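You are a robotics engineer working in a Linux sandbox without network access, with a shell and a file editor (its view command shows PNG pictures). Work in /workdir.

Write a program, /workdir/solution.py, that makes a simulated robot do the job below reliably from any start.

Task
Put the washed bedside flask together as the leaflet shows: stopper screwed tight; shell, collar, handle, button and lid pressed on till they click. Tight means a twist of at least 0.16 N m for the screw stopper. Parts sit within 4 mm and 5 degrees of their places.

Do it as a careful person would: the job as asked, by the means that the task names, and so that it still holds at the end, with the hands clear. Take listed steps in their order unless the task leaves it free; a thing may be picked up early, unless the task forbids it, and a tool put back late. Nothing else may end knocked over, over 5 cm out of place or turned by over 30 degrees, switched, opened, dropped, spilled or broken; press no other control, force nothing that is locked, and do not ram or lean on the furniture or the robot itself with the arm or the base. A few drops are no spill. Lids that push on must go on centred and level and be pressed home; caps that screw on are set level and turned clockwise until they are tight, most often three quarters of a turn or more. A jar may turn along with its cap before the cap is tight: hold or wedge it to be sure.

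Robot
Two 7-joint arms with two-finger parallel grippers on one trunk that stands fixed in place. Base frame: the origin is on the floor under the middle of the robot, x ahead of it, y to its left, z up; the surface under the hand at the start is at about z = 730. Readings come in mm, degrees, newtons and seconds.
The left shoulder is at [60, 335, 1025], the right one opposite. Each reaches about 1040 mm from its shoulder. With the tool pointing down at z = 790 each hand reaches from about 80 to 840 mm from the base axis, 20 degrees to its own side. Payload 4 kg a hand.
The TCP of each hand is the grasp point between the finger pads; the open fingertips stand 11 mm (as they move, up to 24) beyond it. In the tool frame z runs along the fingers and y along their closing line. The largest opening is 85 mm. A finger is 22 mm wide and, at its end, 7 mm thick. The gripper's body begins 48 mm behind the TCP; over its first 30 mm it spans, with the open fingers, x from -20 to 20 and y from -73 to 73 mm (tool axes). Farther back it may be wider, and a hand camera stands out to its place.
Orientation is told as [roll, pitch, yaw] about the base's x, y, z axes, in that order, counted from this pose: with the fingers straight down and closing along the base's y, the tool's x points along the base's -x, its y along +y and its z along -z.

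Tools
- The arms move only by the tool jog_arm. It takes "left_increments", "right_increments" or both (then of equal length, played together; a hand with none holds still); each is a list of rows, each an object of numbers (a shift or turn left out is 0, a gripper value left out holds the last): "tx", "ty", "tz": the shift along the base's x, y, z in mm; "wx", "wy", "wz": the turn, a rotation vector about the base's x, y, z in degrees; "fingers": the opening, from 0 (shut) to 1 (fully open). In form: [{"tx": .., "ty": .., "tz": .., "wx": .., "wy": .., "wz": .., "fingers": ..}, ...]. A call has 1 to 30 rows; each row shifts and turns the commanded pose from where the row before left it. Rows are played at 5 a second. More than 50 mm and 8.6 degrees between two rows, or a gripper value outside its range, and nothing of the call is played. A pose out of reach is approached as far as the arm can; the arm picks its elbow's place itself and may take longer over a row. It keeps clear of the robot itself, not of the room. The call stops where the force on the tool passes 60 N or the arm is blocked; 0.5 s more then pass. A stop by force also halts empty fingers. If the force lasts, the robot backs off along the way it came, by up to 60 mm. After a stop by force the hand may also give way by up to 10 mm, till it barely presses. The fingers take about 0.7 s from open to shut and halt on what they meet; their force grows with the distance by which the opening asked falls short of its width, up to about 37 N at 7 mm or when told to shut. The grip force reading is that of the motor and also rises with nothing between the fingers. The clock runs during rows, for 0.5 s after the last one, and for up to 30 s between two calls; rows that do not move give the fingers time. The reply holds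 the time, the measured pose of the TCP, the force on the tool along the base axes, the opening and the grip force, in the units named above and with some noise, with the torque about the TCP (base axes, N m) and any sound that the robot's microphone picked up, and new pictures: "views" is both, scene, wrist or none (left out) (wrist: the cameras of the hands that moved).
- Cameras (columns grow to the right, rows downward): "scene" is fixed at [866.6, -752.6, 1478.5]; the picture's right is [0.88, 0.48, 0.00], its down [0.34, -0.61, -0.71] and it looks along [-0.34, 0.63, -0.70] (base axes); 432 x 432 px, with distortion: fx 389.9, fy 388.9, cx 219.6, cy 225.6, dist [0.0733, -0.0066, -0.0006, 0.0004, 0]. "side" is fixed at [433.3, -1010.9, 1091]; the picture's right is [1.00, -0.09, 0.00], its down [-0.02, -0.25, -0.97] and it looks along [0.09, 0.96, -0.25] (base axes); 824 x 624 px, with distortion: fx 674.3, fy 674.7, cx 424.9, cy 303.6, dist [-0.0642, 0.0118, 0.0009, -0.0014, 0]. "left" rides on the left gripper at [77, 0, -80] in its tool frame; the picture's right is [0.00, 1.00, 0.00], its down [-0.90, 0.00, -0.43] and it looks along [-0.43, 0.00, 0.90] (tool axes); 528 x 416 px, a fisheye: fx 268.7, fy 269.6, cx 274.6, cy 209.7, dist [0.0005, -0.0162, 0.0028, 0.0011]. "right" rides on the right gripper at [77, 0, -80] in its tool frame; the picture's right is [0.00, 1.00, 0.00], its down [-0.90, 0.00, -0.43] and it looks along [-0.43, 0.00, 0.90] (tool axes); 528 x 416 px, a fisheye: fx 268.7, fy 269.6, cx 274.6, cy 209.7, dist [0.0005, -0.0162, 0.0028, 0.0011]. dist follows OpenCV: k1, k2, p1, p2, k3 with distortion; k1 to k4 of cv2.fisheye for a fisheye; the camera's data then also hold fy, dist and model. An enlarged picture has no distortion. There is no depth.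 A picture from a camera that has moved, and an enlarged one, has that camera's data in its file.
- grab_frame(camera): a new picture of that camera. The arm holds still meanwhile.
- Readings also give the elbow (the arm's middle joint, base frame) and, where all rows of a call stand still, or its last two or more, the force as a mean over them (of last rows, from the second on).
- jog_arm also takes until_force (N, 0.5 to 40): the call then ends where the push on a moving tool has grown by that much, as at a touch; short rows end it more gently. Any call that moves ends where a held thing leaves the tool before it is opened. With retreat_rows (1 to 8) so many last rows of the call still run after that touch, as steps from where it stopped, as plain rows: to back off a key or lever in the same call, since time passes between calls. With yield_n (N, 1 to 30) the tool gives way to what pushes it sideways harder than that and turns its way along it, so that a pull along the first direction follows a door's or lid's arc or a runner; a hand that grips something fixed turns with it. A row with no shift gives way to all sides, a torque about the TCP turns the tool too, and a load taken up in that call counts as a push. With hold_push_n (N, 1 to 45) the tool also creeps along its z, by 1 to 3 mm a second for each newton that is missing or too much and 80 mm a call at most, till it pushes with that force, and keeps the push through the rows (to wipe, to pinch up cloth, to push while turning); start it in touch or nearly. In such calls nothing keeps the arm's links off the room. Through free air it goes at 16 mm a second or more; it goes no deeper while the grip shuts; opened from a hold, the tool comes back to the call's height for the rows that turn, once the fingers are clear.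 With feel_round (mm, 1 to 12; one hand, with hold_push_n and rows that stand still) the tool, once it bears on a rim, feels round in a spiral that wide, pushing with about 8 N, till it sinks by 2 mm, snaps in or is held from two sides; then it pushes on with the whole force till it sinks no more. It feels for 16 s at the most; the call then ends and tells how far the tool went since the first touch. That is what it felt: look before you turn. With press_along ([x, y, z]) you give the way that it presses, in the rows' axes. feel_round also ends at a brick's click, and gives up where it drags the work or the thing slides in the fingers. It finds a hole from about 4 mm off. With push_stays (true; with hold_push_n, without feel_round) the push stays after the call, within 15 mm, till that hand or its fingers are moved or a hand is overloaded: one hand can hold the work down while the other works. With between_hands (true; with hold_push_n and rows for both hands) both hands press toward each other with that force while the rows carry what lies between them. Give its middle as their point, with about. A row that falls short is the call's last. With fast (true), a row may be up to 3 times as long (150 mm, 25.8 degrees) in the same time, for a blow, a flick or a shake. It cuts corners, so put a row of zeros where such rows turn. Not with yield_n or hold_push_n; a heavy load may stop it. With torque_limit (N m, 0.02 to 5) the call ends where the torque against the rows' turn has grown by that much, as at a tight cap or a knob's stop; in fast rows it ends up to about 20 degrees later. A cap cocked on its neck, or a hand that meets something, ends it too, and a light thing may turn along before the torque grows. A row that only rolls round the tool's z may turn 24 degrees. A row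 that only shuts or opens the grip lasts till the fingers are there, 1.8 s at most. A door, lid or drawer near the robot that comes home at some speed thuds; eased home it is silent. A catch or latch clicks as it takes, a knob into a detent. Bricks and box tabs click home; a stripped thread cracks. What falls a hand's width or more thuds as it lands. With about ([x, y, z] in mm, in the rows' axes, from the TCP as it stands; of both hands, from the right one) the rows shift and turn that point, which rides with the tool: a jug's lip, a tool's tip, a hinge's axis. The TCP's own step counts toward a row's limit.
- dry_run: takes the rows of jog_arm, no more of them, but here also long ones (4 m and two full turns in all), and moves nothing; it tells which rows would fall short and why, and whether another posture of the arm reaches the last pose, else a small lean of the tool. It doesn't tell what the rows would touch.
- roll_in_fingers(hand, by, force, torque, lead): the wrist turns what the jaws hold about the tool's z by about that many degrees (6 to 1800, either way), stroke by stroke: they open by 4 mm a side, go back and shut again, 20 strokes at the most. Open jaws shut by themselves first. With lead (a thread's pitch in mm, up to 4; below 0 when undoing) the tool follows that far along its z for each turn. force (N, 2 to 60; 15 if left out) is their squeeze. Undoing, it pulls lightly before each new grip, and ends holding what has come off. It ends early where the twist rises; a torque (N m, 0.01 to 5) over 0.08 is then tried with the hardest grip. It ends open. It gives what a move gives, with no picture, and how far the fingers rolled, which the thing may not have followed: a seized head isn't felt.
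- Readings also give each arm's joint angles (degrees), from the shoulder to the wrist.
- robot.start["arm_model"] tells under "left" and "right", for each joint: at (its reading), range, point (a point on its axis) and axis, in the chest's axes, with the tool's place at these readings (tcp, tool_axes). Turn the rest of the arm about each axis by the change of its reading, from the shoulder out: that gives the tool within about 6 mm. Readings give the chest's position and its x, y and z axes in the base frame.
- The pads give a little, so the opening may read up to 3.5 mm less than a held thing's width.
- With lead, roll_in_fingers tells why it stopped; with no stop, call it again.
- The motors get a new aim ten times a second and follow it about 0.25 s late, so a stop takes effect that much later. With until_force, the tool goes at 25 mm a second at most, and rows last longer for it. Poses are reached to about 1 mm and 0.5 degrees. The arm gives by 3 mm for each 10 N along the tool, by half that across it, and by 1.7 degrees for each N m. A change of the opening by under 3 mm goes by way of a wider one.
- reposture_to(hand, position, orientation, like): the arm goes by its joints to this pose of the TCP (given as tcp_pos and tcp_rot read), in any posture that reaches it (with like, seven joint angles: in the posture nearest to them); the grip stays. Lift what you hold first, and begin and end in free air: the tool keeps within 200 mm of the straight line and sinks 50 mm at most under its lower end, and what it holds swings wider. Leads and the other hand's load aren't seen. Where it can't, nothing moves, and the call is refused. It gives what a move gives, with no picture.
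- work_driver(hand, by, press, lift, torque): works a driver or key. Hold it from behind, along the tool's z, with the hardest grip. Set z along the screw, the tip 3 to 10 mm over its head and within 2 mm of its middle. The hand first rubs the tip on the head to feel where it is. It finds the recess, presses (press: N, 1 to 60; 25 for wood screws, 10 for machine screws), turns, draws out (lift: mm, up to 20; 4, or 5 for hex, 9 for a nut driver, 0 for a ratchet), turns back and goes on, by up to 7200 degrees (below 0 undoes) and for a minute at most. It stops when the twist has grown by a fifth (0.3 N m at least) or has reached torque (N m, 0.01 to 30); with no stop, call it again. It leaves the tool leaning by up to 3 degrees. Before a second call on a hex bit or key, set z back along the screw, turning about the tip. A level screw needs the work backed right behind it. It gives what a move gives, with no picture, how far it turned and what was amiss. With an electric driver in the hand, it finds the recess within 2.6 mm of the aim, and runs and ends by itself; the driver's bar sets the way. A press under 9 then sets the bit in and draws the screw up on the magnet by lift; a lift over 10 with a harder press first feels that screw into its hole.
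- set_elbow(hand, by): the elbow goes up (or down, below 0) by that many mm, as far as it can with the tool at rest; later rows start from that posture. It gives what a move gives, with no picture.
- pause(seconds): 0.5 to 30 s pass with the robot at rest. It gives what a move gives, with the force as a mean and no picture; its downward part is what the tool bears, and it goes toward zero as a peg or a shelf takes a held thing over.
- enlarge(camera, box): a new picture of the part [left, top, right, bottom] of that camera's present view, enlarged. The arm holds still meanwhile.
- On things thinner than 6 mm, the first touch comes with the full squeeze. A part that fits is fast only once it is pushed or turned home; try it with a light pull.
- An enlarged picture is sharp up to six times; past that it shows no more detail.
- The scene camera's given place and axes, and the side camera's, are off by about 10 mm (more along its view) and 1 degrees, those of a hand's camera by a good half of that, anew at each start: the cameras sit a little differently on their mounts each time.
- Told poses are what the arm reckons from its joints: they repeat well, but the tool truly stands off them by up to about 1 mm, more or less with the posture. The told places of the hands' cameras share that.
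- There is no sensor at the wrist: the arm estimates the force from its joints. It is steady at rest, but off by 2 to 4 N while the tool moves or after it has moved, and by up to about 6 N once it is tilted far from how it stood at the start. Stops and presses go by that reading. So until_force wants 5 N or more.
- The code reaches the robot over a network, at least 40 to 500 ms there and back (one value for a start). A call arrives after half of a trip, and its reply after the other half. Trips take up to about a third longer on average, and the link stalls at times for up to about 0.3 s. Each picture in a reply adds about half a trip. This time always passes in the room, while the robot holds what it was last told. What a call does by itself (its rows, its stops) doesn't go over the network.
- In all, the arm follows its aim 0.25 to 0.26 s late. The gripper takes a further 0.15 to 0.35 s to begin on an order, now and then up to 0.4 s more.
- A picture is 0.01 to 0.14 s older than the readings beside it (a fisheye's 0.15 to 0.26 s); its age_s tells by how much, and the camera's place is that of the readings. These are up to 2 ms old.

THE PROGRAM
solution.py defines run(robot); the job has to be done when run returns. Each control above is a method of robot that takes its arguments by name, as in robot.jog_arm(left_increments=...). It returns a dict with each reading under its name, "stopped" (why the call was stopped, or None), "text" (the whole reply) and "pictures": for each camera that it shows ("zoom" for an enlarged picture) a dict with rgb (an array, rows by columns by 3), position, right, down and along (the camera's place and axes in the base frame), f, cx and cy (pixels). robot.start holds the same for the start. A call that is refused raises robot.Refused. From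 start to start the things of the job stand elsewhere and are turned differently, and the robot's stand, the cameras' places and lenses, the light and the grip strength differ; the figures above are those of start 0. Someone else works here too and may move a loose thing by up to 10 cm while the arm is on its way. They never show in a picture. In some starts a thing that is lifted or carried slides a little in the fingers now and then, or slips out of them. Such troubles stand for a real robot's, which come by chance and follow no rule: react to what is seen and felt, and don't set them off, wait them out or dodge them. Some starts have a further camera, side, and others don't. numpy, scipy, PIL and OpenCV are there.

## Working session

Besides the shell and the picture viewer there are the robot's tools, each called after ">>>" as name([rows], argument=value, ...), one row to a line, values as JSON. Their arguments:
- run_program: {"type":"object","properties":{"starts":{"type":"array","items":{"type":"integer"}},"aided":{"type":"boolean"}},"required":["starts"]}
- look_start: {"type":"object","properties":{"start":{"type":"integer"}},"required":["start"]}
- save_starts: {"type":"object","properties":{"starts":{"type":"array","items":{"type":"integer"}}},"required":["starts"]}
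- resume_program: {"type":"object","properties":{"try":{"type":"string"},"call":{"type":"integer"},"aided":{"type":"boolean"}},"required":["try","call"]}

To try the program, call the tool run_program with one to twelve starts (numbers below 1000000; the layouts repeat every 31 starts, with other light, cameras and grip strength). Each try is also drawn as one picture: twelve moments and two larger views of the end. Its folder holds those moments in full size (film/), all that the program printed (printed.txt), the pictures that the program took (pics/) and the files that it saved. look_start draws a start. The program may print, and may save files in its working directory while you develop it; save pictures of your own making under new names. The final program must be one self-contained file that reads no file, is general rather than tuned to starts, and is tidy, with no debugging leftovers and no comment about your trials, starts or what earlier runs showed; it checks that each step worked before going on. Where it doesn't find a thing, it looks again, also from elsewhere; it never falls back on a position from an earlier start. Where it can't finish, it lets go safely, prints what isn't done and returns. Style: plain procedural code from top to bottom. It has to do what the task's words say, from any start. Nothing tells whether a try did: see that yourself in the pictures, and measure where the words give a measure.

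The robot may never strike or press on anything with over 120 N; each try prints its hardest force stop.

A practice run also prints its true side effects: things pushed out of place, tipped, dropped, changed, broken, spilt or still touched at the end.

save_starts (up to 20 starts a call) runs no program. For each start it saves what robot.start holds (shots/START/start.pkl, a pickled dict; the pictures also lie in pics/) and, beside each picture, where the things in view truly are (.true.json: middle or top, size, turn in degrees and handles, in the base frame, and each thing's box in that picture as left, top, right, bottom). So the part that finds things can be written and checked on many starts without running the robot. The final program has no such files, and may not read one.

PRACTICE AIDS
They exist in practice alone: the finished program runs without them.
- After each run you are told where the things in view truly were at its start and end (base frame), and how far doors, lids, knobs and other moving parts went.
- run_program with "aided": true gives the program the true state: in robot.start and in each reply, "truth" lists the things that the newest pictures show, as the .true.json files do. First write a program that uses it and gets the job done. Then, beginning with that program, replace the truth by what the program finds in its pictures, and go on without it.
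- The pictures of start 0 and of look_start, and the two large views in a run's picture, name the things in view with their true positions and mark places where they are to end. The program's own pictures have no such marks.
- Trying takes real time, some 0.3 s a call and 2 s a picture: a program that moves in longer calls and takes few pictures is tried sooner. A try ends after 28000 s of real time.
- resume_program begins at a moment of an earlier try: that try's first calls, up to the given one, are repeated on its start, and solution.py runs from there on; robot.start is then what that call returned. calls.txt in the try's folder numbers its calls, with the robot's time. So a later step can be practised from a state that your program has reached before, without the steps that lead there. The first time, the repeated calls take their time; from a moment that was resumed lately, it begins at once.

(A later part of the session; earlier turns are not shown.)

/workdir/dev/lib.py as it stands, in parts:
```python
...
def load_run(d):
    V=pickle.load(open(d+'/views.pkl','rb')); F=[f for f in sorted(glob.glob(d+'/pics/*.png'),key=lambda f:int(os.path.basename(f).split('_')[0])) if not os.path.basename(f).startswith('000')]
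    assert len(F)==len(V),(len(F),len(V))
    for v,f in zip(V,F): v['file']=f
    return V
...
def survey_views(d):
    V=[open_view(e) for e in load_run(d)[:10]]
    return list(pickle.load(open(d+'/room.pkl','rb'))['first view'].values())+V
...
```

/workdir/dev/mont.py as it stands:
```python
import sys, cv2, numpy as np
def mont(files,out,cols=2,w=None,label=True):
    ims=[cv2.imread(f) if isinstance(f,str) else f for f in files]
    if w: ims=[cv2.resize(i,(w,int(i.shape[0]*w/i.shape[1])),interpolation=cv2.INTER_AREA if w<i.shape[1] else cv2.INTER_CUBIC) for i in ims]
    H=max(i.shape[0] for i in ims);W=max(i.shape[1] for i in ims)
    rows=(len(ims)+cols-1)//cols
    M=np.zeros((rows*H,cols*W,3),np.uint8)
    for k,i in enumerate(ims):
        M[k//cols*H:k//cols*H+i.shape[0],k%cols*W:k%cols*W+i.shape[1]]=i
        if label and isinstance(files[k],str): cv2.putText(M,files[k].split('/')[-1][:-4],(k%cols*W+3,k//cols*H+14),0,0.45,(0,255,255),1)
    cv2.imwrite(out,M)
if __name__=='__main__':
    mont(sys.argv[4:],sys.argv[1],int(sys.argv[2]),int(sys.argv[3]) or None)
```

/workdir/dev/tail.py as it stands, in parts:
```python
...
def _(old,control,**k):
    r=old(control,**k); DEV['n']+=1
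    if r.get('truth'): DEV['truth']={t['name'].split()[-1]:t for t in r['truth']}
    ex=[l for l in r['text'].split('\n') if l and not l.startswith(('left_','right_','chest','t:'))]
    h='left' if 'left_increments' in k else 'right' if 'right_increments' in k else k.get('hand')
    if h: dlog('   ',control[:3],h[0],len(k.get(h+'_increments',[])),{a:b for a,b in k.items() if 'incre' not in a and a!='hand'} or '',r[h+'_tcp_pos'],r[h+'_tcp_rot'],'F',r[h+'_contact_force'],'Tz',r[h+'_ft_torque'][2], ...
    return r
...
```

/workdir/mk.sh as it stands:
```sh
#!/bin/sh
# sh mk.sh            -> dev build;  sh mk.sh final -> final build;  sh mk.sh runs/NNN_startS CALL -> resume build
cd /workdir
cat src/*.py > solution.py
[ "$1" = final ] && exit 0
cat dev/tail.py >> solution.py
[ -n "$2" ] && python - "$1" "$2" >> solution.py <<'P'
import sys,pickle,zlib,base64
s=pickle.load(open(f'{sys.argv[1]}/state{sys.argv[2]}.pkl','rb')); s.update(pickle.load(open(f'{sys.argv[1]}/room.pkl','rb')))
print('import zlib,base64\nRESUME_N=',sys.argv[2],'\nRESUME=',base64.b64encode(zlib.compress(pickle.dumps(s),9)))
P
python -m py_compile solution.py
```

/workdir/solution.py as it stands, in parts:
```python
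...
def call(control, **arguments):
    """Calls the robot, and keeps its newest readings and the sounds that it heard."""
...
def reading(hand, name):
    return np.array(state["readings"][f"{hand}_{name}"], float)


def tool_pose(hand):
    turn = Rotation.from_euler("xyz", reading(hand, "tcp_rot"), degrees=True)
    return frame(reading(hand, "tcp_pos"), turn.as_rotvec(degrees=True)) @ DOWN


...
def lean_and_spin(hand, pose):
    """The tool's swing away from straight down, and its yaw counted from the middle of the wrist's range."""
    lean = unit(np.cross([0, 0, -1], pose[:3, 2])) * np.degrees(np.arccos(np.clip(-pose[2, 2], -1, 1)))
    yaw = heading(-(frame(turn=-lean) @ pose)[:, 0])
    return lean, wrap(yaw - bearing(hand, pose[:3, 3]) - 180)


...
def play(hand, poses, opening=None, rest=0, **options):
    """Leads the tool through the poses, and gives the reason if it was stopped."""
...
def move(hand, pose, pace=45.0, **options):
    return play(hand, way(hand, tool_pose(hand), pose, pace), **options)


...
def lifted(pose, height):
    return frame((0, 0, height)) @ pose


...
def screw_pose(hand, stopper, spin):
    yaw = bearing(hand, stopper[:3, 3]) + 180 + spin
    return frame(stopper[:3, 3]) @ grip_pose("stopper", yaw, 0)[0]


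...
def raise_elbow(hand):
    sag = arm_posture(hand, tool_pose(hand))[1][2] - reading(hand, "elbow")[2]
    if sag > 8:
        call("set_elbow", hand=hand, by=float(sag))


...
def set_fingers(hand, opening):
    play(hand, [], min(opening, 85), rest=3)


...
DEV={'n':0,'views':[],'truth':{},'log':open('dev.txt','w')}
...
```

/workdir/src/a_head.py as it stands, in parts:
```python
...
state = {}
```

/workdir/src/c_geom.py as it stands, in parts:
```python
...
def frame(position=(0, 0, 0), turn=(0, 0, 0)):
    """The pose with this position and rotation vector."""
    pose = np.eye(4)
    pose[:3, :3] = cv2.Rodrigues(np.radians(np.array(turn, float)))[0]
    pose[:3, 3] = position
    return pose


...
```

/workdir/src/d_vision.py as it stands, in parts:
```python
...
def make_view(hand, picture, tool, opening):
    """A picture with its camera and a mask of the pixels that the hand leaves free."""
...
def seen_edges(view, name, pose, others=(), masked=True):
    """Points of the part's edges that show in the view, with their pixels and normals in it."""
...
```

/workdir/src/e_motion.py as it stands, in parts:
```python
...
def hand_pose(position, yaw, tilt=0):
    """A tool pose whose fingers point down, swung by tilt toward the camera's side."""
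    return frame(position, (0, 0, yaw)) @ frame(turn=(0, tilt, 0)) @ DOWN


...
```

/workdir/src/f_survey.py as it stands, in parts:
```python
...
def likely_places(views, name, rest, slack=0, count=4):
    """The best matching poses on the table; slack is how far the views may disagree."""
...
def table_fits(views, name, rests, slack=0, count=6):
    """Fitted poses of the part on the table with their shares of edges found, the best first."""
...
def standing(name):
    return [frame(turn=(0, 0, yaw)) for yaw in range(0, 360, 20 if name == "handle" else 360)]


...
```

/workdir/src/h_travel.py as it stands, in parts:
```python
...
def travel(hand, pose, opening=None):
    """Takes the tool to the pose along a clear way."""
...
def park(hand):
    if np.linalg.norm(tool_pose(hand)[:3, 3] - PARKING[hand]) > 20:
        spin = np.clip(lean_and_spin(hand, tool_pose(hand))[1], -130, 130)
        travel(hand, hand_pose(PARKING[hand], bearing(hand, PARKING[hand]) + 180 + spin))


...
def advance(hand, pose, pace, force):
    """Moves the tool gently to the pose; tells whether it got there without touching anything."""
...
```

View /workdir/v/a.png

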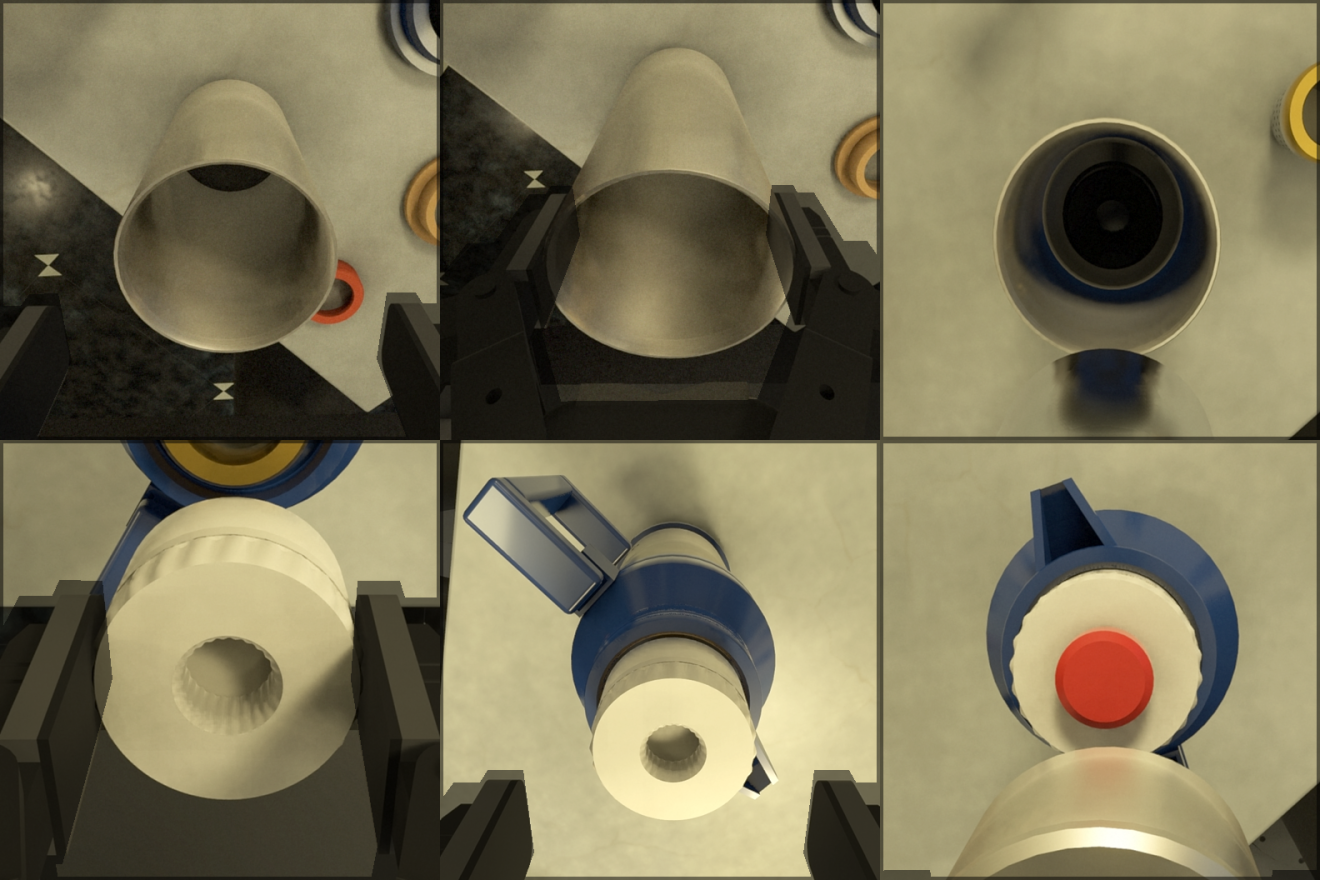

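View /workdir/v/b.png

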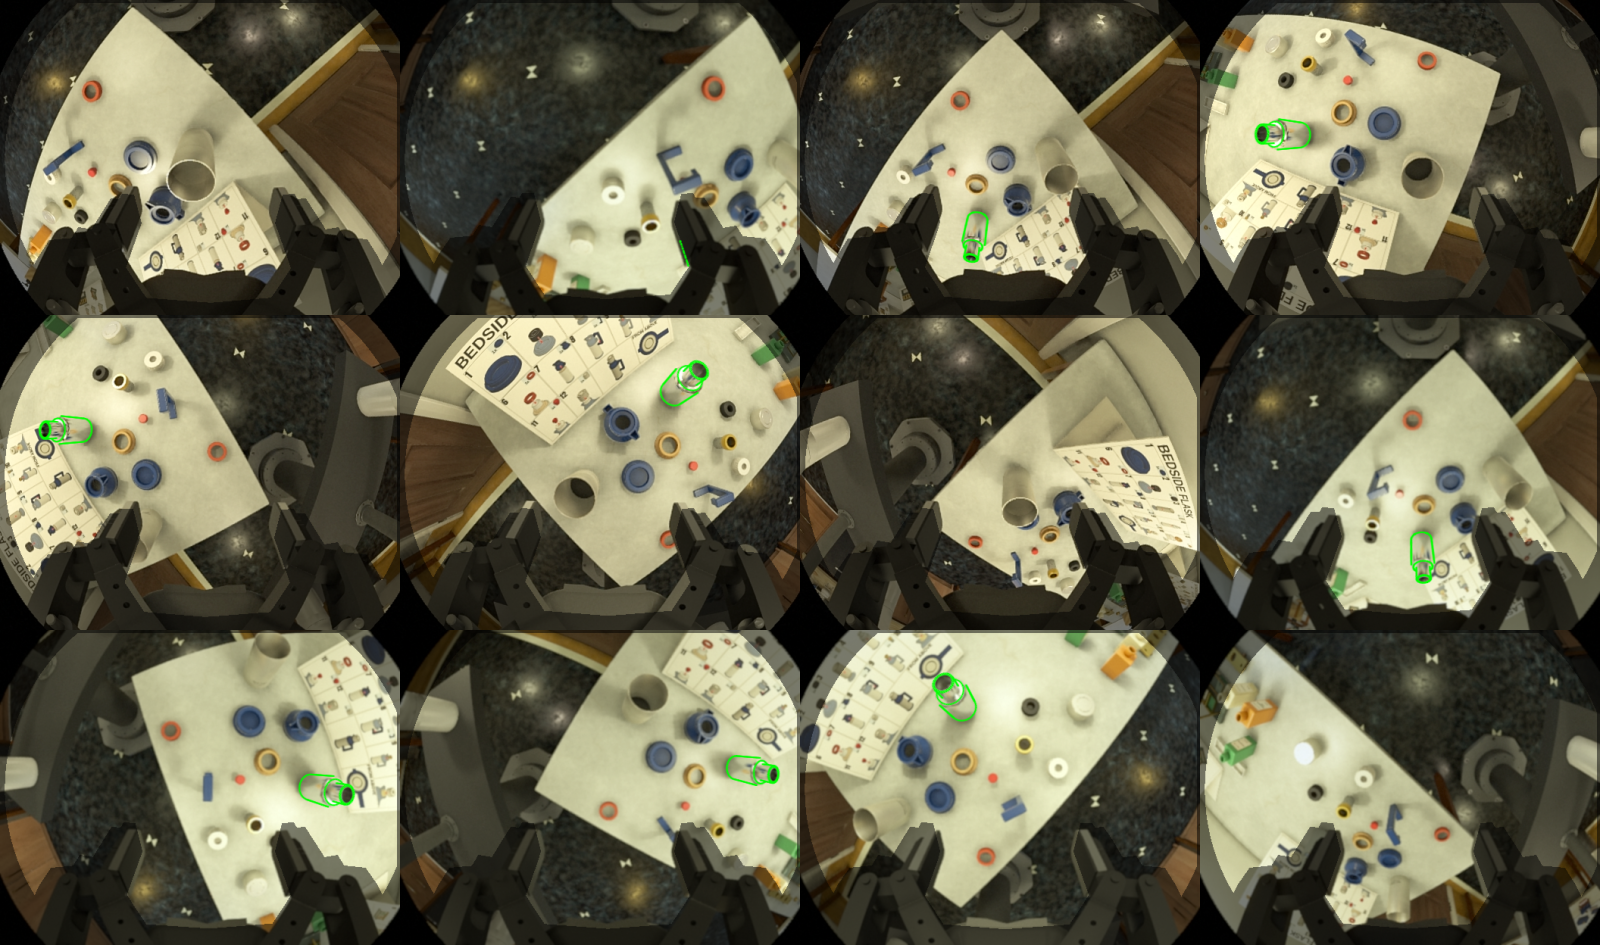

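```bash
cd /workdir && sed -i "s/not l.startswith(('left_','right_','chest','t:'))/not l.startswith(('left','right','chest','t:'))/" dev/tail.py; sed -E 's/(left|right) joints allow[^]]*\]//g' runs/016_start29/dev.txt > v/d.txt; grep -e heard -e stop v/d.txt | grep -v -e PLAN -e SIGHT -e ==== -e GRIP -e FOUND| sed -E 's/J \[[^]]*\]//' | cut -c1-250; grep ' set ' v/d.txt runs/016_start{0,5}/dev.txt| cut -c1-250; awk -F'[[ ]' '($2>=79&&$2<=93)||($2>=169&&$2<=182)' v/d.txt | cut -c1-130; python - <<'E'
exec(open('/workdir/dev/lib.py').read())
V=survey_views('runs/016_start5'); state['mount']=load_run('runs/016_start5')[-1]['mount']; V=[make_view(v['hand'],v['lens'],v['tool'],v['opening']) for v in V]
for p,s in table_fits(V,'liner',standing('liner'),count=10): print(p[:2,3],round(s,2),[len(seen_edges(v,'liner',p)[0]) for v in V])
print([(round(s,2),p[:2,3]) for s,p in likely_places(V,'liner',np.eye(4))])
E
```

```text
[43 104s]     jog l 11 {'until_force': 6} [384.3, 3.0, 778.4] [0.2, -0.4, -134.6] F [-1.0, -1.5, 0.9] Tz -0.05 op 41.3 12.0   stopped in row 11 (left hand): the force on the tool changed by as much as was asked; the commanded pose now lies on the row
[44 106s]     jog l 6 {'until_force': 6} [384.2, 2.8, 778.3] [0.3, -0.3, -134.6] F [-1.5, -1.1, 0.3] Tz -0.08 op 41.3 12.1   stopped in row 5 (left hand): the force on the tool changed by as much as was asked; the commanded pose now lies on the row's
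[64 137s]     jog l 11 {'until_force': 6} [384.6, 1.9, 878.6] [-0.1, 0.1, -135.2] F [-0.8, -0.1, -1.2] Tz 0.07 op 71.0 24.8   heard: snap stopped in row 9 (left hand): the force on the tool changed by as much as was asked; the commanded pose now lies
[87 179s]     jog r 12 {'until_force': 6} [385.3, 4.1, 925.2] [0.0, -0.4, 135.1] F [2.3, -1.6, 2.6] Tz 0.07 op 37.1 24.9   stopped in row 11 (right hand): the force on the tool changed by as much as was asked; the commanded pose now lies on the row's
[88 181s]     jog r 5 {'until_force': 6} [384.5, 3.1, 925.4] [-0.5, -0.4, 135.1] F [0.8, -1.5, 2.5] Tz -0.09 op 37.1 25.0   stopped in row 5 (right hand): the force on the tool changed by as much as was asked; the commanded pose now lies on the row's
[89 183s]     jog r 6 {'until_force': 6} [385.2, 3.8, 925.1] [-0.2, -0.3, 135.3] F [1.8, -1.5, 1.0] Tz -0.16 op 37.1 24.6   stopped in row 6 (right hand): the force on the tool changed by as much as was asked; the commanded pose now lies on the row's
[90 184s]     jog r 5 {'until_force': 6} [385.1, 3.8, 925.1] [-0.2, -0.3, 135.3] F [0.8, -1.9, 1.2] Tz -0.14 op 37.1 24.5   stopped in row 5 (right hand): the force on the tool changed by as much as was asked; the commanded pose now lies on the row's
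[110 217s]     jog r 11 {'until_force': 6} [385.4, 3.8, 917.5] [0.1, -0.3, 135.5] F [-1.3, -2.1, 2.6] Tz -0.01 op 51.8 19.6   stopped in row 10 (right hand): the force on the tool changed by as much as was asked; the commanded pose now lies on the ro
[111 219s]     jog r 6 {'until_force': 6} [385.4, 4.1, 917.5] [0.0, -0.3, 134.9] F [-0.5, -1.1, 1.1] Tz 0.02 op 51.8 19.8   stopped in row 6 (right hand): the force on the tool changed by as much as was asked; the commanded pose now lies on the row's
[132 255s]     jog l 11 {'until_force': 6} [386.4, 3.7, 941.5] [-0.3, 0.0, -134.7] F [0.9, -0.4, 0.0] Tz 0.18 op 45.1 7.5   stopped in row 11 (left hand): the force on the tool changed by as much as was asked; the commanded pose now lies on the row's
[133 256s]     jog l 6 {'until_force': 6} [386.3, 4.1, 941.4] [0.1, 0.0, -134.7] F [0.4, -0.5, -0.4] Tz 0.12 op 45.1 7.4   stopped in row 6 (left hand): the force on the tool changed by as much as was asked; the commanded pose now lies on the row's l
[154 294s]     jog r 13 {'until_force': 6} [385.0, 2.9, 950.3] [0.1, -0.2, 149.7] F [1.9, 0.7, 2.6] Tz -0.12 op 57.9 24.4   heard: snap stopped in row 9 (right hand): the force on the tool changed by as much as was asked; the commanded pose now lies 
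[179 334s]     jog r 1  [337.8, 30.4, 938.1] [0.1, 0.0, 149.6] F [-0.8, -0.2, 5.3] Tz -0.15 op 17.9 24.5   heard: snap
[201 374s]     jog l 11 {'until_force': 6} [384.0, 2.3, 972.2] [0.0, 9.9, -150.1] F [1.1, -1.3, -0.2] Tz -0.05 op 36.8 24.4   stopped in row 11 (left hand): the force on the tool changed by as much as was asked; the commanded pose now lies on the row
[202 376s]     jog l 5 {'until_force': 6} [383.6, 2.8, 972.2] [-0.1, 9.9, -150.1] F [0.1, -1.3, -0.5] Tz -0.01 op 36.8 25.1   stopped in row 5 (left hand): the force on the tool changed by as much as was asked; the commanded pose now lies on the row'
[223 411s]     jog r 11 {'until_force': 6} [382.7, 3.5, 985.0] [0.1, 10.2, -179.9] F [1.3, -3.6, 1.7] Tz 0.02 op 45.4 24.5   stopped in row 9 (right hand): the force on the tool changed by as much as was asked; the commanded pose now lies on the row'
[224 413s]     jog r 6 {'until_force': 6} [383.0, 3.1, 984.9] [0.1, 10.1, -180.0] F [0.9, -2.5, 2.3] Tz -0.07 op 45.4 24.5   stopped in row 5 (right hand): the force on the tool changed by as much as was asked; the commanded pose now lies on the row'
[241 453s]     jog l 16 {'hold_push_n': 8} [385.8, 1.4, 980.0] [0.3, -0.3, -15.6] F [1.3, -1.6, 6.3] Tz 0.05 op 45.4 24.6   heard: pop
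[326 574s]     jog r 12 {'until_force': 6} [384.8, 3.9, 999.8] [0.5, 0.4, 134.5] F [-0.1, -3.0, 2.0] Tz 0.04 op 22.1 25.0   heard: snap stopped in row 11 (right hand): the force on the tool changed by as much as was asked; the commanded pose now lies
[347 608s]     jog r 11 {'until_force': 6} [385.7, 2.4, 990.9] [-0.1, 9.9, 134.9] F [0.4, -1.6, 2.7] Tz 0.07 op 57.3 24.8   stopped in row 7 (right hand): the force on the tool changed by as much as was asked; the commanded pose now lies on the row's
[348 610s]     jog r 7 {'until_force': 6} [386.2, 1.8, 991.1] [-0.3, 9.8, 135.2] F [-0.5, -0.5, 3.4] Tz 0.03 op 57.3 24.2   stopped in row 5 (right hand): the force on the tool changed by as much as was asked; the commanded pose now lies on the row's
[357 618s]     jog r 1  [385.2, 1.7, 989.8] [-0.4, 9.8, 135.2] F [-1.4, 1.9, 12.2] Tz -0.05 op 57.3 25.0   heard: snap
v/d.txt:[16 29s]     set r 0 {'by': 12.149788882936264} [459.4, -60.1, 1120.9] [0.0, 0.1, -0.4] F [1.8, -1.0, 0.6] Tz -0.03 op 85.1 0.0 J [ 20  26 -25  62  10  94 138]
v/d.txt:[309 546s]     set l 0 {'by': 75.48901838016104} [450.5, 449.6, 1060.9] [-0.2, -0.1, 118.4] F [-0.2, -1.7, -0.7] Tz 0.0 op 57.9 0.0 J [-41  16 -32  87   9  79  70]
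runs/016_start0/dev.txt:[16 27s]     set r 0 {'by': 11.286878629320881} [459.9, -59.9, 1120.1] [0.2, 0.1, -0.6] F [0.4, -1.9, -0.1] Tz -0.03 op 85.3 0.1 J [ 19  26 -27  62  11  94 137]
runs/016_start5/dev.txt:[5 9s]     set l 0 {'by': 9.41695972358275} [459.8, 59.3, 1119.9] [-0.1, -0.3, 0.8] F [-0.9, 1.1, 0.2] Tz 0.07 op 85.2 0.0 J [ 20  26 -25  62  11  94 137]
runs/016_start5/dev.txt:[17 35s]     set r 0 {'by': 16.192914355345238} [461.0, -60.3, 1119.9] [0.0, 0.3, -0.6] F [0.1, 0.3, 0.6] Tz 0.17 op 85.2 0.2 J [ 19  26 -26  62  11  95 137]
[79 161s] GRIP liner 0.73 d [-0.1 -0.  -1. ] -0.1  err [-1.1  0.7  0.1] dyaw 0.0 tilt 0 z [918.0, 1081.0]
[80 161s] SIGHT shell ok 0.47 [384.6   2.8 742. ] moved [-0.1 -0.1  0. ] err [-0.4  0.8  0. ] dyaw 0.0 tilt 0 z [742.0, 892.0]
[81 163s]     jog r 3  [385.4, 2.6, 1078.1] [-0.1, -0.5, 135.1] F [0.2, -0.2, 0.4] Tz 0.05 op 37.1 24.9 J [ 53  21  11  75  -5  85
[82 165s]     jog r 4  [384.5, 3.0, 1056.2] [-0.1, -0.4, 135.1] F [1.6, -0.6, -1.5] Tz 0.06 op 37.1 25.1 J [ 53  22  11  78  -5  8
[83 166s]     jog r 3  [384.5, 3.3, 1058.1] [0.0, 0.0, 135.6] F [0.6, -2.0, -0.5] Tz -0.05 op 37.1 24.3 J [ 53  22  11  78  -4  81
[84 167s]     jog r 3  [385.4, 3.2, 1057.4] [-0.1, -0.4, 135.1] F [0.5, -0.9, -1.3] Tz -0.11 op 37.1 24.7 J [ 53  22  11  78  -5  
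[85 174s]     jog r 30 {'until_force': 7} [385.0, 3.8, 955.0] [0.0, -0.4, 135.1] F [0.4, -0.4, 0.2] Tz -0.04 op 37.1 24.9 J [ 52  
[86 176s]     jog r 7 {'until_force': 7} [384.8, 3.3, 931.4] [0.0, -0.4, 135.1] F [0.5, -0.2, -0.2] Tz -0.01 op 37.1 24.8 J [ 52  
[87 179s]     jog r 12 {'until_force': 6} [385.3, 4.1, 925.2] [0.0, -0.4, 135.1] F [2.3, -1.6, 2.6] Tz 0.07 op 37.1 24.9 J [ 52  2
[88 181s]     jog r 5 {'until_force': 6} [384.5, 3.1, 925.4] [-0.5, -0.4, 135.1] F [0.8, -1.5, 2.5] Tz -0.09 op 37.1 25.0 J [ 52  
[89 183s]     jog r 6 {'until_force': 6} [385.2, 3.8, 925.1] [-0.2, -0.3, 135.3] F [1.8, -1.5, 1.0] Tz -0.16 op 37.1 24.6 J [ 52  
[90 184s]     jog r 5 {'until_force': 6} [385.1, 3.8, 925.1] [-0.2, -0.3, 135.3] F [0.8, -1.9, 1.2] Tz -0.14 op 37.1 24.5 J [ 52  
[91 186s]     jog r 3  [385.1, 3.9, 925.1] [-0.2, -0.3, 135.3] F [0.7, -1.5, 0.9] Tz -0.12 op 48.6 0.3 J [ 52  28  10  94  -6  59 
[92 188s]     jog r 6  [384.6, 3.3, 976.9] [-0.2, -0.3, 135.3] F [1.5, 1.5, -1.2] Tz -0.05 op 48.6 0.1 J [ 52  24  10  88  -5  67 
[93 188s] SIGHT liner ok 0.75 [385.1   3.8 766. ] moved [0.5 1.  0. ] err [-0.9 -0.2  0.3] dyaw 0.0 tilt 0 z [766.0, 929.0]
[93 188s] ===== spacer
[93 188s] PLAN spacer 1.0 right tilt 0.0 goal [384.6   2.8 886.7] 0.0
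[169 322s] GRIP handle 0.73 d [ 0.3  0.  -1.2] -0.0  err [-0.3 -0.  -0.5] dyaw 0.4 tilt 0 z [849.0, 966.0]
[170 322s] SIGHT collar ok 0.74 [385.    2.8 882. ] moved [ 0.1 -0.1  0. ] err [-0.  -0.4 -0.2] dyaw 0.1 tilt 0 z [882.0, 946.0]
[171 324s]     jog r 4  [338.0, 29.5, 980.8] [0.1, 0.1, 149.6] F [-0.9, -0.5, 1.1] Tz -0.05 op 17.9 24.4 J [ 54  23   2  90  -1  6
[172 326s]     jog r 4  [337.3, 30.8, 960.8] [0.1, 0.0, 149.6] F [0.8, -1.9, 1.2] Tz -0.07 op 17.9 24.7 J [ 54  24   2  92  -1  64
[173 327s]     jog r 3  [338.8, 30.1, 960.4] [0.5, -0.2, 150.1] F [-0.1, -0.1, 1.3] Tz -0.04 op 17.9 24.8 J [ 53  25   2  91  -1  
[174 328s]     jog r 3  [338.1, 29.7, 960.5] [0.1, 0.0, 149.6] F [1.0, -1.0, 1.5] Tz -0.05 op 17.9 24.4 J [ 54  24   2  92  -1  64
[175 330s]     jog r 5 {'until_force': 7} [338.5, 30.6, 942.7] [0.1, 0.0, 150.1] F [-0.8, -0.9, 2.1] Tz 0.01 op 17.9 24.5 J [ 53  
[176 331s]     jog r 4 {'until_force': 6} [337.6, 29.8, 939.4] [0.1, 0.1, 149.6] F [0.8, -0.7, 1.6] Tz -0.13 op 17.9 24.7 J [ 54  
[177 332s]     jog r 1  [337.6, 29.8, 939.4] [0.1, 0.0, 149.6] F [0.8, -0.4, 1.7] Tz -0.12 op 17.9 25.0 J [ 54  26   2  94  -1  60
[178 333s]     jog r 1  [337.7, 29.9, 939.1] [0.1, 0.1, 149.6] F [0.5, -0.4, 4.3] Tz -0.13 op 17.9 24.4 J [ 54  26   2  94  -1  60
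[179 334s]     jog r 1  [337.8, 30.4, 938.1] [0.1, 0.0, 149.6] F [-0.8, -0.2, 5.3] Tz -0.15 op 17.9 24.5 J [ 54  26   2  94  -1  6
[180 335s]     jog r 1  [337.8, 30.2, 938.1] [0.1, 0.0, 149.6] F [0.3, -0.2, -0.2] Tz -0.14 op 17.9 25.2 J [ 53  26   2  94  -1  6
[181 337s]     jog r 3  [338.0, 29.8, 939.4] [0.1, 0.0, 149.6] F [0.2, -0.5, 0.4] Tz -0.13 op 30.1 0.1 J [ 53  26   2  94  -1  60 
[182 339s]     jog r 5  [337.7, 29.8, 972.8] [0.1, 0.0, 149.6] F [0.6, -0.3, 1.2] Tz -0.05 op 30.1 0.1 J [ 53  24   2  91  -1  66 
[1093.32 -498.98] 0.5 [0, 0, 0, 0, 0, 0, 0, 0, 0, 71, 23, 38]
[1013.54 -333.38] 0.35 [0, 65, 0, 71, 39, 81, 0, 54, 0, 126, 65, 253]
[823.11 -26.46] 0.34 [23, 0, 252, 237, 238, 236, 0, 253, 238, 243, 235, 42]
[766.58 593.26] 0.25 [178, 0, 254, 0, 0, 170, 54, 159, 0, 0, 42, 0]
[ 911.62 -420.75] 0.24 [166, 63, 0, 58, 0, 82, 0, 0, 15, 162, 253, 251]
[1079.81 -253.75] 0.21 [0, 44, 0, 81, 37, 78, 0, 106, 0, 60, 0, 253]
[816.47 562.58] 0.18 [34, 0, 145, 0, 0, 170, 114, 254, 0, 0, 45, 0]
[718.65  89.98] 0.15 [245, 251, 240, 234, 238, 149, 117, 152, 236, 236, 236, 253]
[689.75 -21.36] 0.14 [71, 115, 237, 234, 235, 234, 252, 237, 234, 236, 207, 252]
[691.26 478.78] 0.14 [174, 0, 253, 0, 0, 253, 234, 254, 0, 0, 99, 15]
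[(np.float32(0.2), array([824., -26.])), (np.float32(0.19), array([1012., -330.])), (np.float32(0.16), array([ 908., -418.])), (np.float32(0.16), array([768., 598.]))]
```

```bash
cd /workdir
sed -i 's/^python -m py_compile/[ -n "$3" ] \&\& cat "$3" >> solution.py\npython -m py_compile/' mk.sh; sed -i 's/RESUME_N=/RESUME_N=/' mk.sh
ls runs/016_start29/*.pkl | tr '\n' ' '; head -5 runs/016_start29/calls.txt; wc -l runs/016_start29/calls.txt; grep -n -e ' 53[789]\.' -e ' 41[67]\.' runs/016_start29/calls.txt; tail -2 runs/016_start29/calls.txt
cat > dev/f1.py <<'E'

def tz(*ns):
    call('grab_frame',camera='scene'); return [(n,DEV['truth'][n]['foot_top_z'][0],DEV['truth'][n]['tilt']) for n in ns if n in DEV['truth']]
def assemble():
    h='left'; P=screw_pose(h,state['places']['stopper'],lean_and_spin(h,tool_pose(h))[1]); raise_elbow(h)
    move(h,P,10,rest=2); set_fingers(h,0); state['sounds']=[]
    for i in range(8):
        play(h,[lifted(tool_pose(h),-.7)]); print('press',reading(h,'tcp_pos'),reading(h,'contact_force'),state['sounds'])
    play(h,[lifted(tool_pose(h),5.6)])
    for i in range(4):
        play(h,[lifted(tool_pose(h),2)],rest=3); print('lift',reading(h,'tcp_pos'),reading(h,'contact_force'),state['sounds'],tz('foot','shell','collar'))
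    for i in range(15):
        play(h,[lifted(tool_pose(h),-1)]); print('down',reading(h,'tcp_pos'),reading(h,'contact_force'),state['sounds'])
E
sh mk.sh runs/016_start29 307 dev/f1.py; ls -la solution.py
```

```text
runs/016_start29/room.pkl runs/016_start29/state114.pkl runs/016_start29/state136.pkl runs/016_start29/state158.pkl runs/016_start29/state183.pkl runs/016_start29/state205.pkl runs/016_start29/state227.pkl runs/016_start29/state25.pkl runs/016_start29/state307.pkl runs/016_start29/state330.pkl runs/016_start29/state47.pkl runs/016_start29/state68.pkl runs/016_start29/state93.pkl runs/016_start29/views.pkl 1 1.0 s jog_arm
2 2.0 s jog_arm
3 4.5 s jog_arm
4 7.3 s jog_arm
5 7.7 s grab_frame
362 runs/016_start29/calls.txt
226:226 416.6 s jog_arm
227:227 416.8 s enlarge
306:306 538.1 s jog_arm
307:307 538.4 s enlarge
361 623.1 s enlarge
362 626.9 s jog_arm
-rw-r--r-- 1 agent agent 3296143 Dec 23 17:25 solution.py
```

>>> resume_program(try="016_start29", call=306, aided=true)

```text
start 29: the program ran to its end; ended at 574 s after 35 calls; force stops 0; side effects: vac stopper is still touched; picture: runs/017_start29/film.png
truly, at the start (base frame, mm): flask foot middle [384.0, 3.0, 741.0], turned -153.0 degrees; rubber cushion middle [427.0, 254.0, 742.0], turned 176.0 degrees; glass liner middle [387.0, -184.0, 811.0], turned -94.0 degrees; cork spacer middle [457.0, 170.0, 740.0], turned 158.0 degrees; neck seal middle [547.0, 198.0, 737.0], turned 103.0 degrees; tea strainer middle [352.0, -90.0, 764.0], turned 87.0 degrees; steel shell middle [557.0, 107.0, 805.0], turned -81.0 degrees; spout collar middle [571.0, -255.0, 762.0], turned 96.0 degrees; flask handle middle [503.0, -68.0, 788.0], turned -90.0 degrees; screw stopper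 middle [626.0, -154.0, 747.0], turned -100.0 degrees; pour button middle [376.0, 196.0, 741.0], turned 91.0 degrees; steel lid middle [327.0, -335.0, 753.0], turned 50.0 degrees; shampoo bottle middle [490.0, -455.0, 794.0], turned -85.0 degrees; leaflet middle [786.0, -46.0, 863.0], turned -92.0 degrees; shower gel bottle middle [360.0, -450.0, 794.0], turned -87.0 degrees; drip dish middle [585.0, -515.0, 739.0], turned -88.0 degrees
truly, at the end (base frame, mm): flask foot middle [385.0, 3.0, 741.0], turned -154.0 degrees; rubber cushion middle [385.0, 3.0, 754.0], turned 145.0 degrees; glass liner middle [386.0, 4.0, 847.0], turned -80.0 degrees; cork spacer middle [385.0, 3.0, 897.0], turned 157.0 degrees; neck seal middle [385.0, 3.0, 925.0], turned 77.0 degrees; tea strainer middle [385.0, 3.0, 922.0], turned 106.0 degrees; steel shell middle [386.0, 3.0, 817.0], turned -94.0 degrees; spout collar middle [382.0, 4.0, 914.0], turned 153.0 degrees; flask handle middle [329.0, 31.0, 865.0], turned 153.0 degrees; screw stopper middle [385.0, 3.0, 955.0], turned 123.0 degrees; pour button middle [376.0, 196.0, 741.0], turned 91.0 degrees; steel lid middle [327.0, -335.0, 753.0], turned 50.0 degrees; shampoo bottle middle [490.0, -455.0, 794.0], turned -85.0 degrees; shower gel bottle middle [360.0, -450.0, 794.0], turned -87.0 degrees; conditioner bottle middle [365.0, -540.0, 794.0], turned -96.0 degrees; drip dish middle [585.0, -515.0, 739.0], turned -88.0 degrees
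press [385.7   3.8 977.7] [ 0.  -0.4  2.2] []
press [385.7   3.8 977.7] [ 0.  -0.4  2.5] []
press [385.8   3.7 977.6] [-0.1 -0.2  4.6] []
press [385.6   3.9 977.6] [ 0.5 -1.2  5.6] []
press [385.5   4.  977.6] [ 0.1 -0.8  5.6] []
press [385.7   3.7 977.6] [-0.6  0.2  8.1] []
press [385.6   3.8 977.6] [ 0.3 -0.1  9.2] []
press [385.6   3.8 977.6] [0.  0.2 9.1] []
lift [385.4   3.9 979. ] [-0.7 -0.2 -2. ] [] [('foot', 730.0, 0), ('shell', 743.0, 0), ('collar', 883.0, 0)]
lift [385.3   4.1 980.4] [-0.8 -0.1 -2.7] [] [('foot', 730.0, 0), ('shell', 745.0, 0), ('collar', 885.0, 0)]
lift [385.4   3.7 982.9] [ 0.1 -0.9 -3. ] [] [('foot', 730.0, 0), ('shell', 747.0, 0), ('collar', 887.0, 0)]
lift [385.5   3.8 985.1] [-0.8 -0.4 -2.5] [] [('foot', 730.0, 0), ('shell', 749.0, 0), ('collar', 889.0, 0)]
down [385.4   3.9 984.1] [-0.5 -1.1 -2.7] []
down [385.2   3.9 983.1] [-0.9 -1.2 -2.5] []
down [385.3   3.7 981.6] [-1.1 -1.5 -2.4] []
down [385.3   3.8 981. ] [-1.  -2.  -2.1] []
down [385.4   4.  979.7] [-0.8 -2.3 -2.5] []
down [385.3   3.9 979. ] [-0.5 -0.8 -2.1] []
down [385.3   3.8 978.8] [-0.5 -1.6 -0.6] []
down [385.3   3.7 978.6] [-0.3 -1.2  2. ] []
down [385.6   3.6 977.6] [ 0.1 -2.4  3.7] []
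down [385.4   3.9 977.6] [ 1.5 -2.2  5. ] []
down [385.7   3.5 977.5] [ 1.2 -2.1  6.3] []
down [385.6   3.7 977.5] [ 1.3 -2.   8.1] []
down [385.5   3.7 977.5] [ 1.4 -1.8  9.3] []
down [385.8   3.3 977.5] [ 0.2 -1.  11.4] []
down [385.6   3.5 977.5] [ 0.  -1.6 12.7] []
```

```bash
cd /workdir && cat > dev/f1.py <<'E'

def tz(*ns):
    call('grab_frame',camera='scene'); return [(n,DEV['truth'][n]['foot_top_z'][0],DEV['truth'][n]['tilt']) for n in ns if n in DEV['truth']]
def assemble():
    h='left'; P=screw_pose(h,state['places']['stopper'],lean_and_spin(h,tool_pose(h))[1]); raise_elbow(h)
    move(h,P,10,rest=2); set_fingers(h,0); state['sounds']=[]; P=tool_pose(h)
    for up in (11,16,24):
        move(h,lifted(P,up),2,rest=3); print('lift',up,reading(h,'tcp_pos'),reading(h,'contact_force'),state['sounds'],tz('foot','shell','collar','seal','spacer','liner'))
        advance(h,lifted(P,-4),1,6); print('touch',reading(h,'tcp_pos'),state['sounds'])
        for i in range(14):
            if state['sounds']: break
            play(h,[lifted(tool_pose(h),-1)])
        print('down',reading(h,'tcp_pos'),reading(h,'contact_force'),state['sounds'])
        play(h,[lifted(tool_pose(h),i)])
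        if state['sounds']: break
    move(h,lifted(P,6),2,rest=3); print('lift',reading(h,'tcp_pos'),reading(h,'contact_force'),state['sounds'],tz('foot','shell','collar'))
E
sh mk.sh runs/016_start29 307 dev/f1.py
```

```text
(no output)
```

>>> resume_program(try="016_start29", call=306, aided=true)

```text
start 29: the program ran to its end; ended at 617 s after 60 calls; force stops 0; side effects: vac stopper is still touched; picture: runs/018_start29/film.png
truly, at the start (base frame, mm): flask foot middle [384.0, 3.0, 741.0], turned -153.0 degrees; rubber cushion middle [427.0, 254.0, 742.0], turned 176.0 degrees; glass liner middle [387.0, -184.0, 811.0], turned -94.0 degrees; cork spacer middle [457.0, 170.0, 740.0], turned 158.0 degrees; neck seal middle [547.0, 198.0, 737.0], turned 103.0 degrees; tea strainer middle [352.0, -90.0, 764.0], turned 87.0 degrees; steel shell middle [557.0, 107.0, 805.0], turned -81.0 degrees; spout collar middle [571.0, -255.0, 762.0], turned 96.0 degrees; flask handle middle [503.0, -68.0, 788.0], turned -90.0 degrees; screw stopper middle [626.0, -154.0, 747.0], turned -100.0 degrees; pour button middle [376.0, 196.0, 741.0], turned 91.0 degrees; steel lid middle [327.0, -335.0, 753.0], turned 50.0 degrees; shampoo bottle middle [490.0, -455.0, 794.0], turned -85.0 degrees; leaflet middle [786.0, -46.0, 863.0], turned -92.0 degrees; shower gel bottle middle [360.0, -450.0, 794.0], turned -87.0 degrees; drip dish middle [585.0, -515.0, 739.0], turned -88.0 degrees
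truly, at the end (base frame, mm): flask foot middle [384.0, 4.0, 741.0], turned -156.0 degrees; steel shell middle [384.0, 5.0, 831.0], turned -94.0 degrees; spout collar middle [381.0, 6.0, 928.0], turned 153.0 degrees; flask handle middle [328.0, 33.0, 880.0], turned 153.0 degrees; screw stopper middle [385.0, 4.0, 970.0], turned 123.0 degrees; pour button middle [376.0, 196.0, 741.0], turned 91.0 degrees; steel lid middle [327.0, -335.0, 753.0], turned 50.0 degrees; shampoo bottle middle [490.0, -455.0, 794.0], turned -85.0 degrees; shower gel bottle middle [360.0, -450.0, 794.0], turned -87.0 degrees; conditioner bottle middle [365.0, -540.0, 794.0], turned -96.0 degrees; drip dish middle [585.0, -515.0, 739.0], turned -88.0 degrees; dispenser base middle [460.0, -740.0, 802.0], turned -90.0 degrees; leaflet middle [786.0, -46.0, 863.0], turned -92.0 degrees; lock bar middle [320.0, -740.0, 746.0], turned -90.0 degrees
lift 11 [385.8   4.3 988.6] [ 0.1 -1.2 -3.1] [] [('foot', 730.0, 0), ('shell', 752.0, 0), ('collar', 892.0, 0)]
touch [385.9   4.3 978. ] []
down [386.3   3.  974.2] [-0.7  1.2 17.1] []
lift 16 [385.6   4.7 994.7] [ 1.  -1.4 -2.7] [] [('foot', 730.0, 0), ('shell', 762.0, 1), ('collar', 902.0, 1)]
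touch [385.6   3.8 975.3] []
down [385.8   3.8 969.8] [-2.   0.4 17.1] []
lift 24 [ 385.7    4.4 1003.4] [-0.4 -1.4 -4.9] [] [('foot', 730.0, 0), ('shell', 775.0, 0), ('collar', 915.0, 0)]
touch [385.6   4.5 973.2] []
down [385.7   3.8 969.6] [-0.8  0.6 17.9] []
lift [385.3   4.8 983.6] [-0.7 -1.5 -3.2] [] [('foot', 730.0, 0), ('shell', 756.0, 1), ('collar', 896.0, 1)]
```

```bash
cd /workdir && cat > dev/f1.py <<'E'

def tz(*ns):
    call('grab_frame',camera='scene'); return [(n,DEV['truth'][n]['foot_top_z'][0],DEV['truth'][n]['tilt']) for n in ns if n in DEV['truth']]
def assemble():
    h='left'; P=screw_pose(h,state['places']['stopper'],lean_and_spin(h,tool_pose(h))[1]); raise_elbow(h)
    set_fingers(h,24); state['sounds']=[]; advance(h,P,3,6)
    for i in range(12): play(h,[lifted(tool_pose(h),-2)])
    print('hard',reading(h,'tcp_pos'),reading(h,'contact_force'),state['sounds'])
    move(h,lifted(P,70),10); park(h); h='right'
    S=hand_pose(state['places']['shell'][:3,3]+[0,0,95],-135,75); travel(h,S@frame((0,0,-80)),85); advance(h,S@frame((0,0,-5)),5,10); set_fingers(h,55); P=tool_pose(h)
    for up in (6,20):
        move(h,lifted(P,up),2,rest=3); print('lift',up,reading(h,'tcp_pos'),reading(h,'contact_force'),state['sounds'],tz('foot','shell','collar','seal','spacer','liner'))
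        advance(h,lifted(P,-4),1,6); print('touch',reading(h,'tcp_pos'),state['sounds'])
        for i in range(5):
            if state['sounds']: break
            play(h,[lifted(tool_pose(h),-1)])
        print('down',reading(h,'tcp_pos'),reading(h,'contact_force'),state['sounds'],tz('foot','shell'))
        play(h,[lifted(tool_pose(h),i)])
        if state['sounds']: break
    move(h,lifted(P,6),2,rest=3); print('lift',reading(h,'tcp_pos'),reading(h,'contact_force'),state['sounds'],tz('foot','shell','collar'))
E
sh mk.sh runs/016_start29 307 dev/f1.py
```

```text
(no output)
```

>>> resume_program(try="016_start29", call=306, aided=true)

```text
start 29: the program ran to its end; ended at 564 s after 18 calls; force stops 0; side effects: none; picture: runs/019_start29/film.png
truly, at the start (base frame, mm): flask foot middle [384.0, 3.0, 741.0], turned -153.0 degrees; rubber cushion middle [427.0, 254.0, 742.0], turned 176.0 degrees; glass liner middle [387.0, -184.0, 811.0], turned -94.0 degrees; cork spacer middle [457.0, 170.0, 740.0], turned 158.0 degrees; neck seal middle [547.0, 198.0, 737.0], turned 103.0 degrees; tea strainer middle [352.0, -90.0, 764.0], turned 87.0 degrees; steel shell middle [557.0, 107.0, 805.0], turned -81.0 degrees; spout collar middle [571.0, -255.0, 762.0], turned 96.0 degrees; flask handle middle [503.0, -68.0, 788.0], turned -90.0 degrees; screw stopper middle [626.0, -154.0, 747.0], turned -100.0 degrees; pour button middle [376.0, 196.0, 741.0], turned 91.0 degrees; steel lid middle [327.0, -335.0, 753.0], turned 50.0 degrees; shampoo bottle middle [490.0, -455.0, 794.0], turned -85.0 degrees; leaflet middle [786.0, -46.0, 863.0], turned -92.0 degrees; shower gel bottle middle [360.0, -450.0, 794.0], turned -87.0 degrees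; drip dish middle [585.0, -515.0, 739.0], turned -88.0 degrees
truly, at the end (base frame, mm): flask foot middle [386.0, 2.0, 741.0], turned -154.0 degrees; steel shell middle [386.0, 2.0, 817.0], turned -94.0 degrees; spout collar middle [383.0, 4.0, 914.0], turned 153.0 degrees; flask handle middle [330.0, 30.0, 865.0], turned 153.0 degrees; screw stopper middle [386.0, 2.0, 955.0], turned 123.0 degrees; pour button middle [376.0, 196.0, 741.0], turned 91.0 degrees; steel lid middle [327.0, -335.0, 753.0], turned 50.0 degrees; shampoo bottle middle [490.0, -455.0, 794.0], turned -85.0 degrees; shower gel bottle middle [360.0, -450.0, 794.0], turned -87.0 degrees; conditioner bottle middle [365.0, -540.0, 794.0], turned -96.0 degrees; drip dish middle [585.0, -515.0, 739.0], turned -88.0 degrees; dispenser base middle [460.0, -740.0, 802.0], turned -90.0 degrees; lock bar middle [320.0, -740.0, 746.0], turned -90.0 degrees
hard [386.7   1.  996.3] [-1.3 -0.3  7.3] []
CRASH RuntimeError('there is no clear way') ['stopper']
```

```bash
cd /workdir && head -6 runs/019_start29/dev.txt | cut -c1-330; python - <<'E'
p='dev/f1.py'; s=open(p).read()
s=s.replace("advance(h,P,3,6)","advance(h,P,3,9)").replace("-135,75); travel(h,S@frame((0,0,-80)),85)","-90,75); move(h,lifted(S@frame((0,0,-140)),120),opening=85); move(h,S@frame((0,0,-80)),rest=2)")
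open(p,'w').write(s)
E
sh mk.sh runs/016_start29 307 dev/f1.py
```

```text
[308 541s]     set l 0 {'by': 83.73025418690759} [385.3, 3.0, 1019.7] [0.2, -0.3, 56.3] F [-0.5, -1.6, 0.3] Tz -0.01 op 57.9 0.1 J [ 30  24 -23  83  10  75  70]
[309 543s]     jog l 3  [385.3, 3.1, 1019.8] [0.2, -0.3, 56.3] F [-0.5, -1.2, 0.2] Tz 0.0 op 24.0 0.0 J [ 30  24 -23  83  10  75  70]
[310 546s]     jog l 15 {'until_force': 6} [385.8, 2.8, 996.4] [0.2, -0.3, 56.3] F [-0.2, -1.4, 0.9] Tz 0.06 op 24.0 0.1 J [ 30  25 -23  86  10  72  70] stopped in row 11 (left hand): the force on the tool changed by as much as was asked; the commanded pose now lies on the row's line, as far along as the tool got
[311 547s]     jog l 7 {'until_force': 6} [385.4, 3.0, 996.4] [0.0, -0.2, 56.3] F [-0.2, -1.7, 0.2] Tz 0.11 op 24.0 0.3 J [ 30  25 -23  86  10  71  70] stopped in row 3 (left hand): the force on the tool changed by as much as was asked; the commanded pose now lies on the row's line, as far along as the tool got
[312 548s]     jog l 1  [385.4, 2.8, 996.3] [-0.1, -0.2, 56.3] F [-0.6, -0.7, 3.1] Tz 0.09 op 24.0 0.8 J [ 30  25 -23  86  10  71  70]
[313 549s]     jog l 1  [385.5, 2.7, 996.3] [-0.1, -0.2, 56.3] F [-1.5, 0.2, 6.6] Tz 0.08 op 24.3 0.9 J [ 30  25 -23  86  10  71  70]
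```

>>> resume_program(try="016_start29", call=306, aided=true)

```text
start 29: the program ran to its end; ended at 590 s after 30 calls; force stops 0; side effects: vac shell is still touched; picture: runs/020_start29/film.png
truly, at the start (base frame, mm): flask foot middle [384.0, 3.0, 741.0], turned -153.0 degrees; rubber cushion middle [427.0, 254.0, 742.0], turned 176.0 degrees; glass liner middle [387.0, -184.0, 811.0], turned -94.0 degrees; cork spacer middle [457.0, 170.0, 740.0], turned 158.0 degrees; neck seal middle [547.0, 198.0, 737.0], turned 103.0 degrees; tea strainer middle [352.0, -90.0, 764.0], turned 87.0 degrees; steel shell middle [557.0, 107.0, 805.0], turned -81.0 degrees; spout collar middle [571.0, -255.0, 762.0], turned 96.0 degrees; flask handle middle [503.0, -68.0, 788.0], turned -90.0 degrees; screw stopper middle [626.0, -154.0, 747.0], turned -100.0 degrees; pour button middle [376.0, 196.0, 741.0], turned 91.0 degrees; steel lid middle [327.0, -335.0, 753.0], turned 50.0 degrees; shampoo bottle middle [490.0, -455.0, 794.0], turned -85.0 degrees; leaflet middle [786.0, -46.0, 863.0], turned -92.0 degrees; shower gel bottle middle [360.0, -450.0, 794.0], turned -87.0 degrees; drip dish middle [585.0, -515.0, 739.0], turned -88.0 degrees
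truly, at the end (base frame, mm): flask foot middle [386.0, 1.0, 746.0], turned -154.0 degrees; steel shell middle [386.0, 1.0, 822.0], turned -93.0 degrees; spout collar middle [383.0, 3.0, 919.0], turned 154.0 degrees; flask handle middle [329.0, 30.0, 870.0], turned 153.0 degrees; screw stopper middle [386.0, 2.0, 960.0], turned 123.0 degrees; pour button middle [376.0, 196.0, 741.0], turned 91.0 degrees; steel lid middle [327.0, -335.0, 753.0], turned 50.0 degrees; leaflet middle [786.0, -46.0, 863.0], turned -92.0 degrees
hard [386.5   0.9 996. ] [-2.6  3.  42.2] []
lift 6 [385.3  -0.7 843.4] [-1.2  1.6 -4.7] ['snap'] [('foot', 735.0, 0), ('shell', 747.0, 0), ('collar', 887.0, 0)]
touch [385.6  -2.4 838.5] ['snap']
down [385.6  -2.4 838.5] [ 0.9 -0.2  0.7] ['snap'] [('foot', 730.0, 0), ('shell', 742.0, 0)]
lift [385.7  -2.6 843.5] [-0.1  0.2 -4.3] ['snap'] [('foot', 735.0, 0), ('shell', 747.0, 0), ('collar', 887.0, 0)]
```

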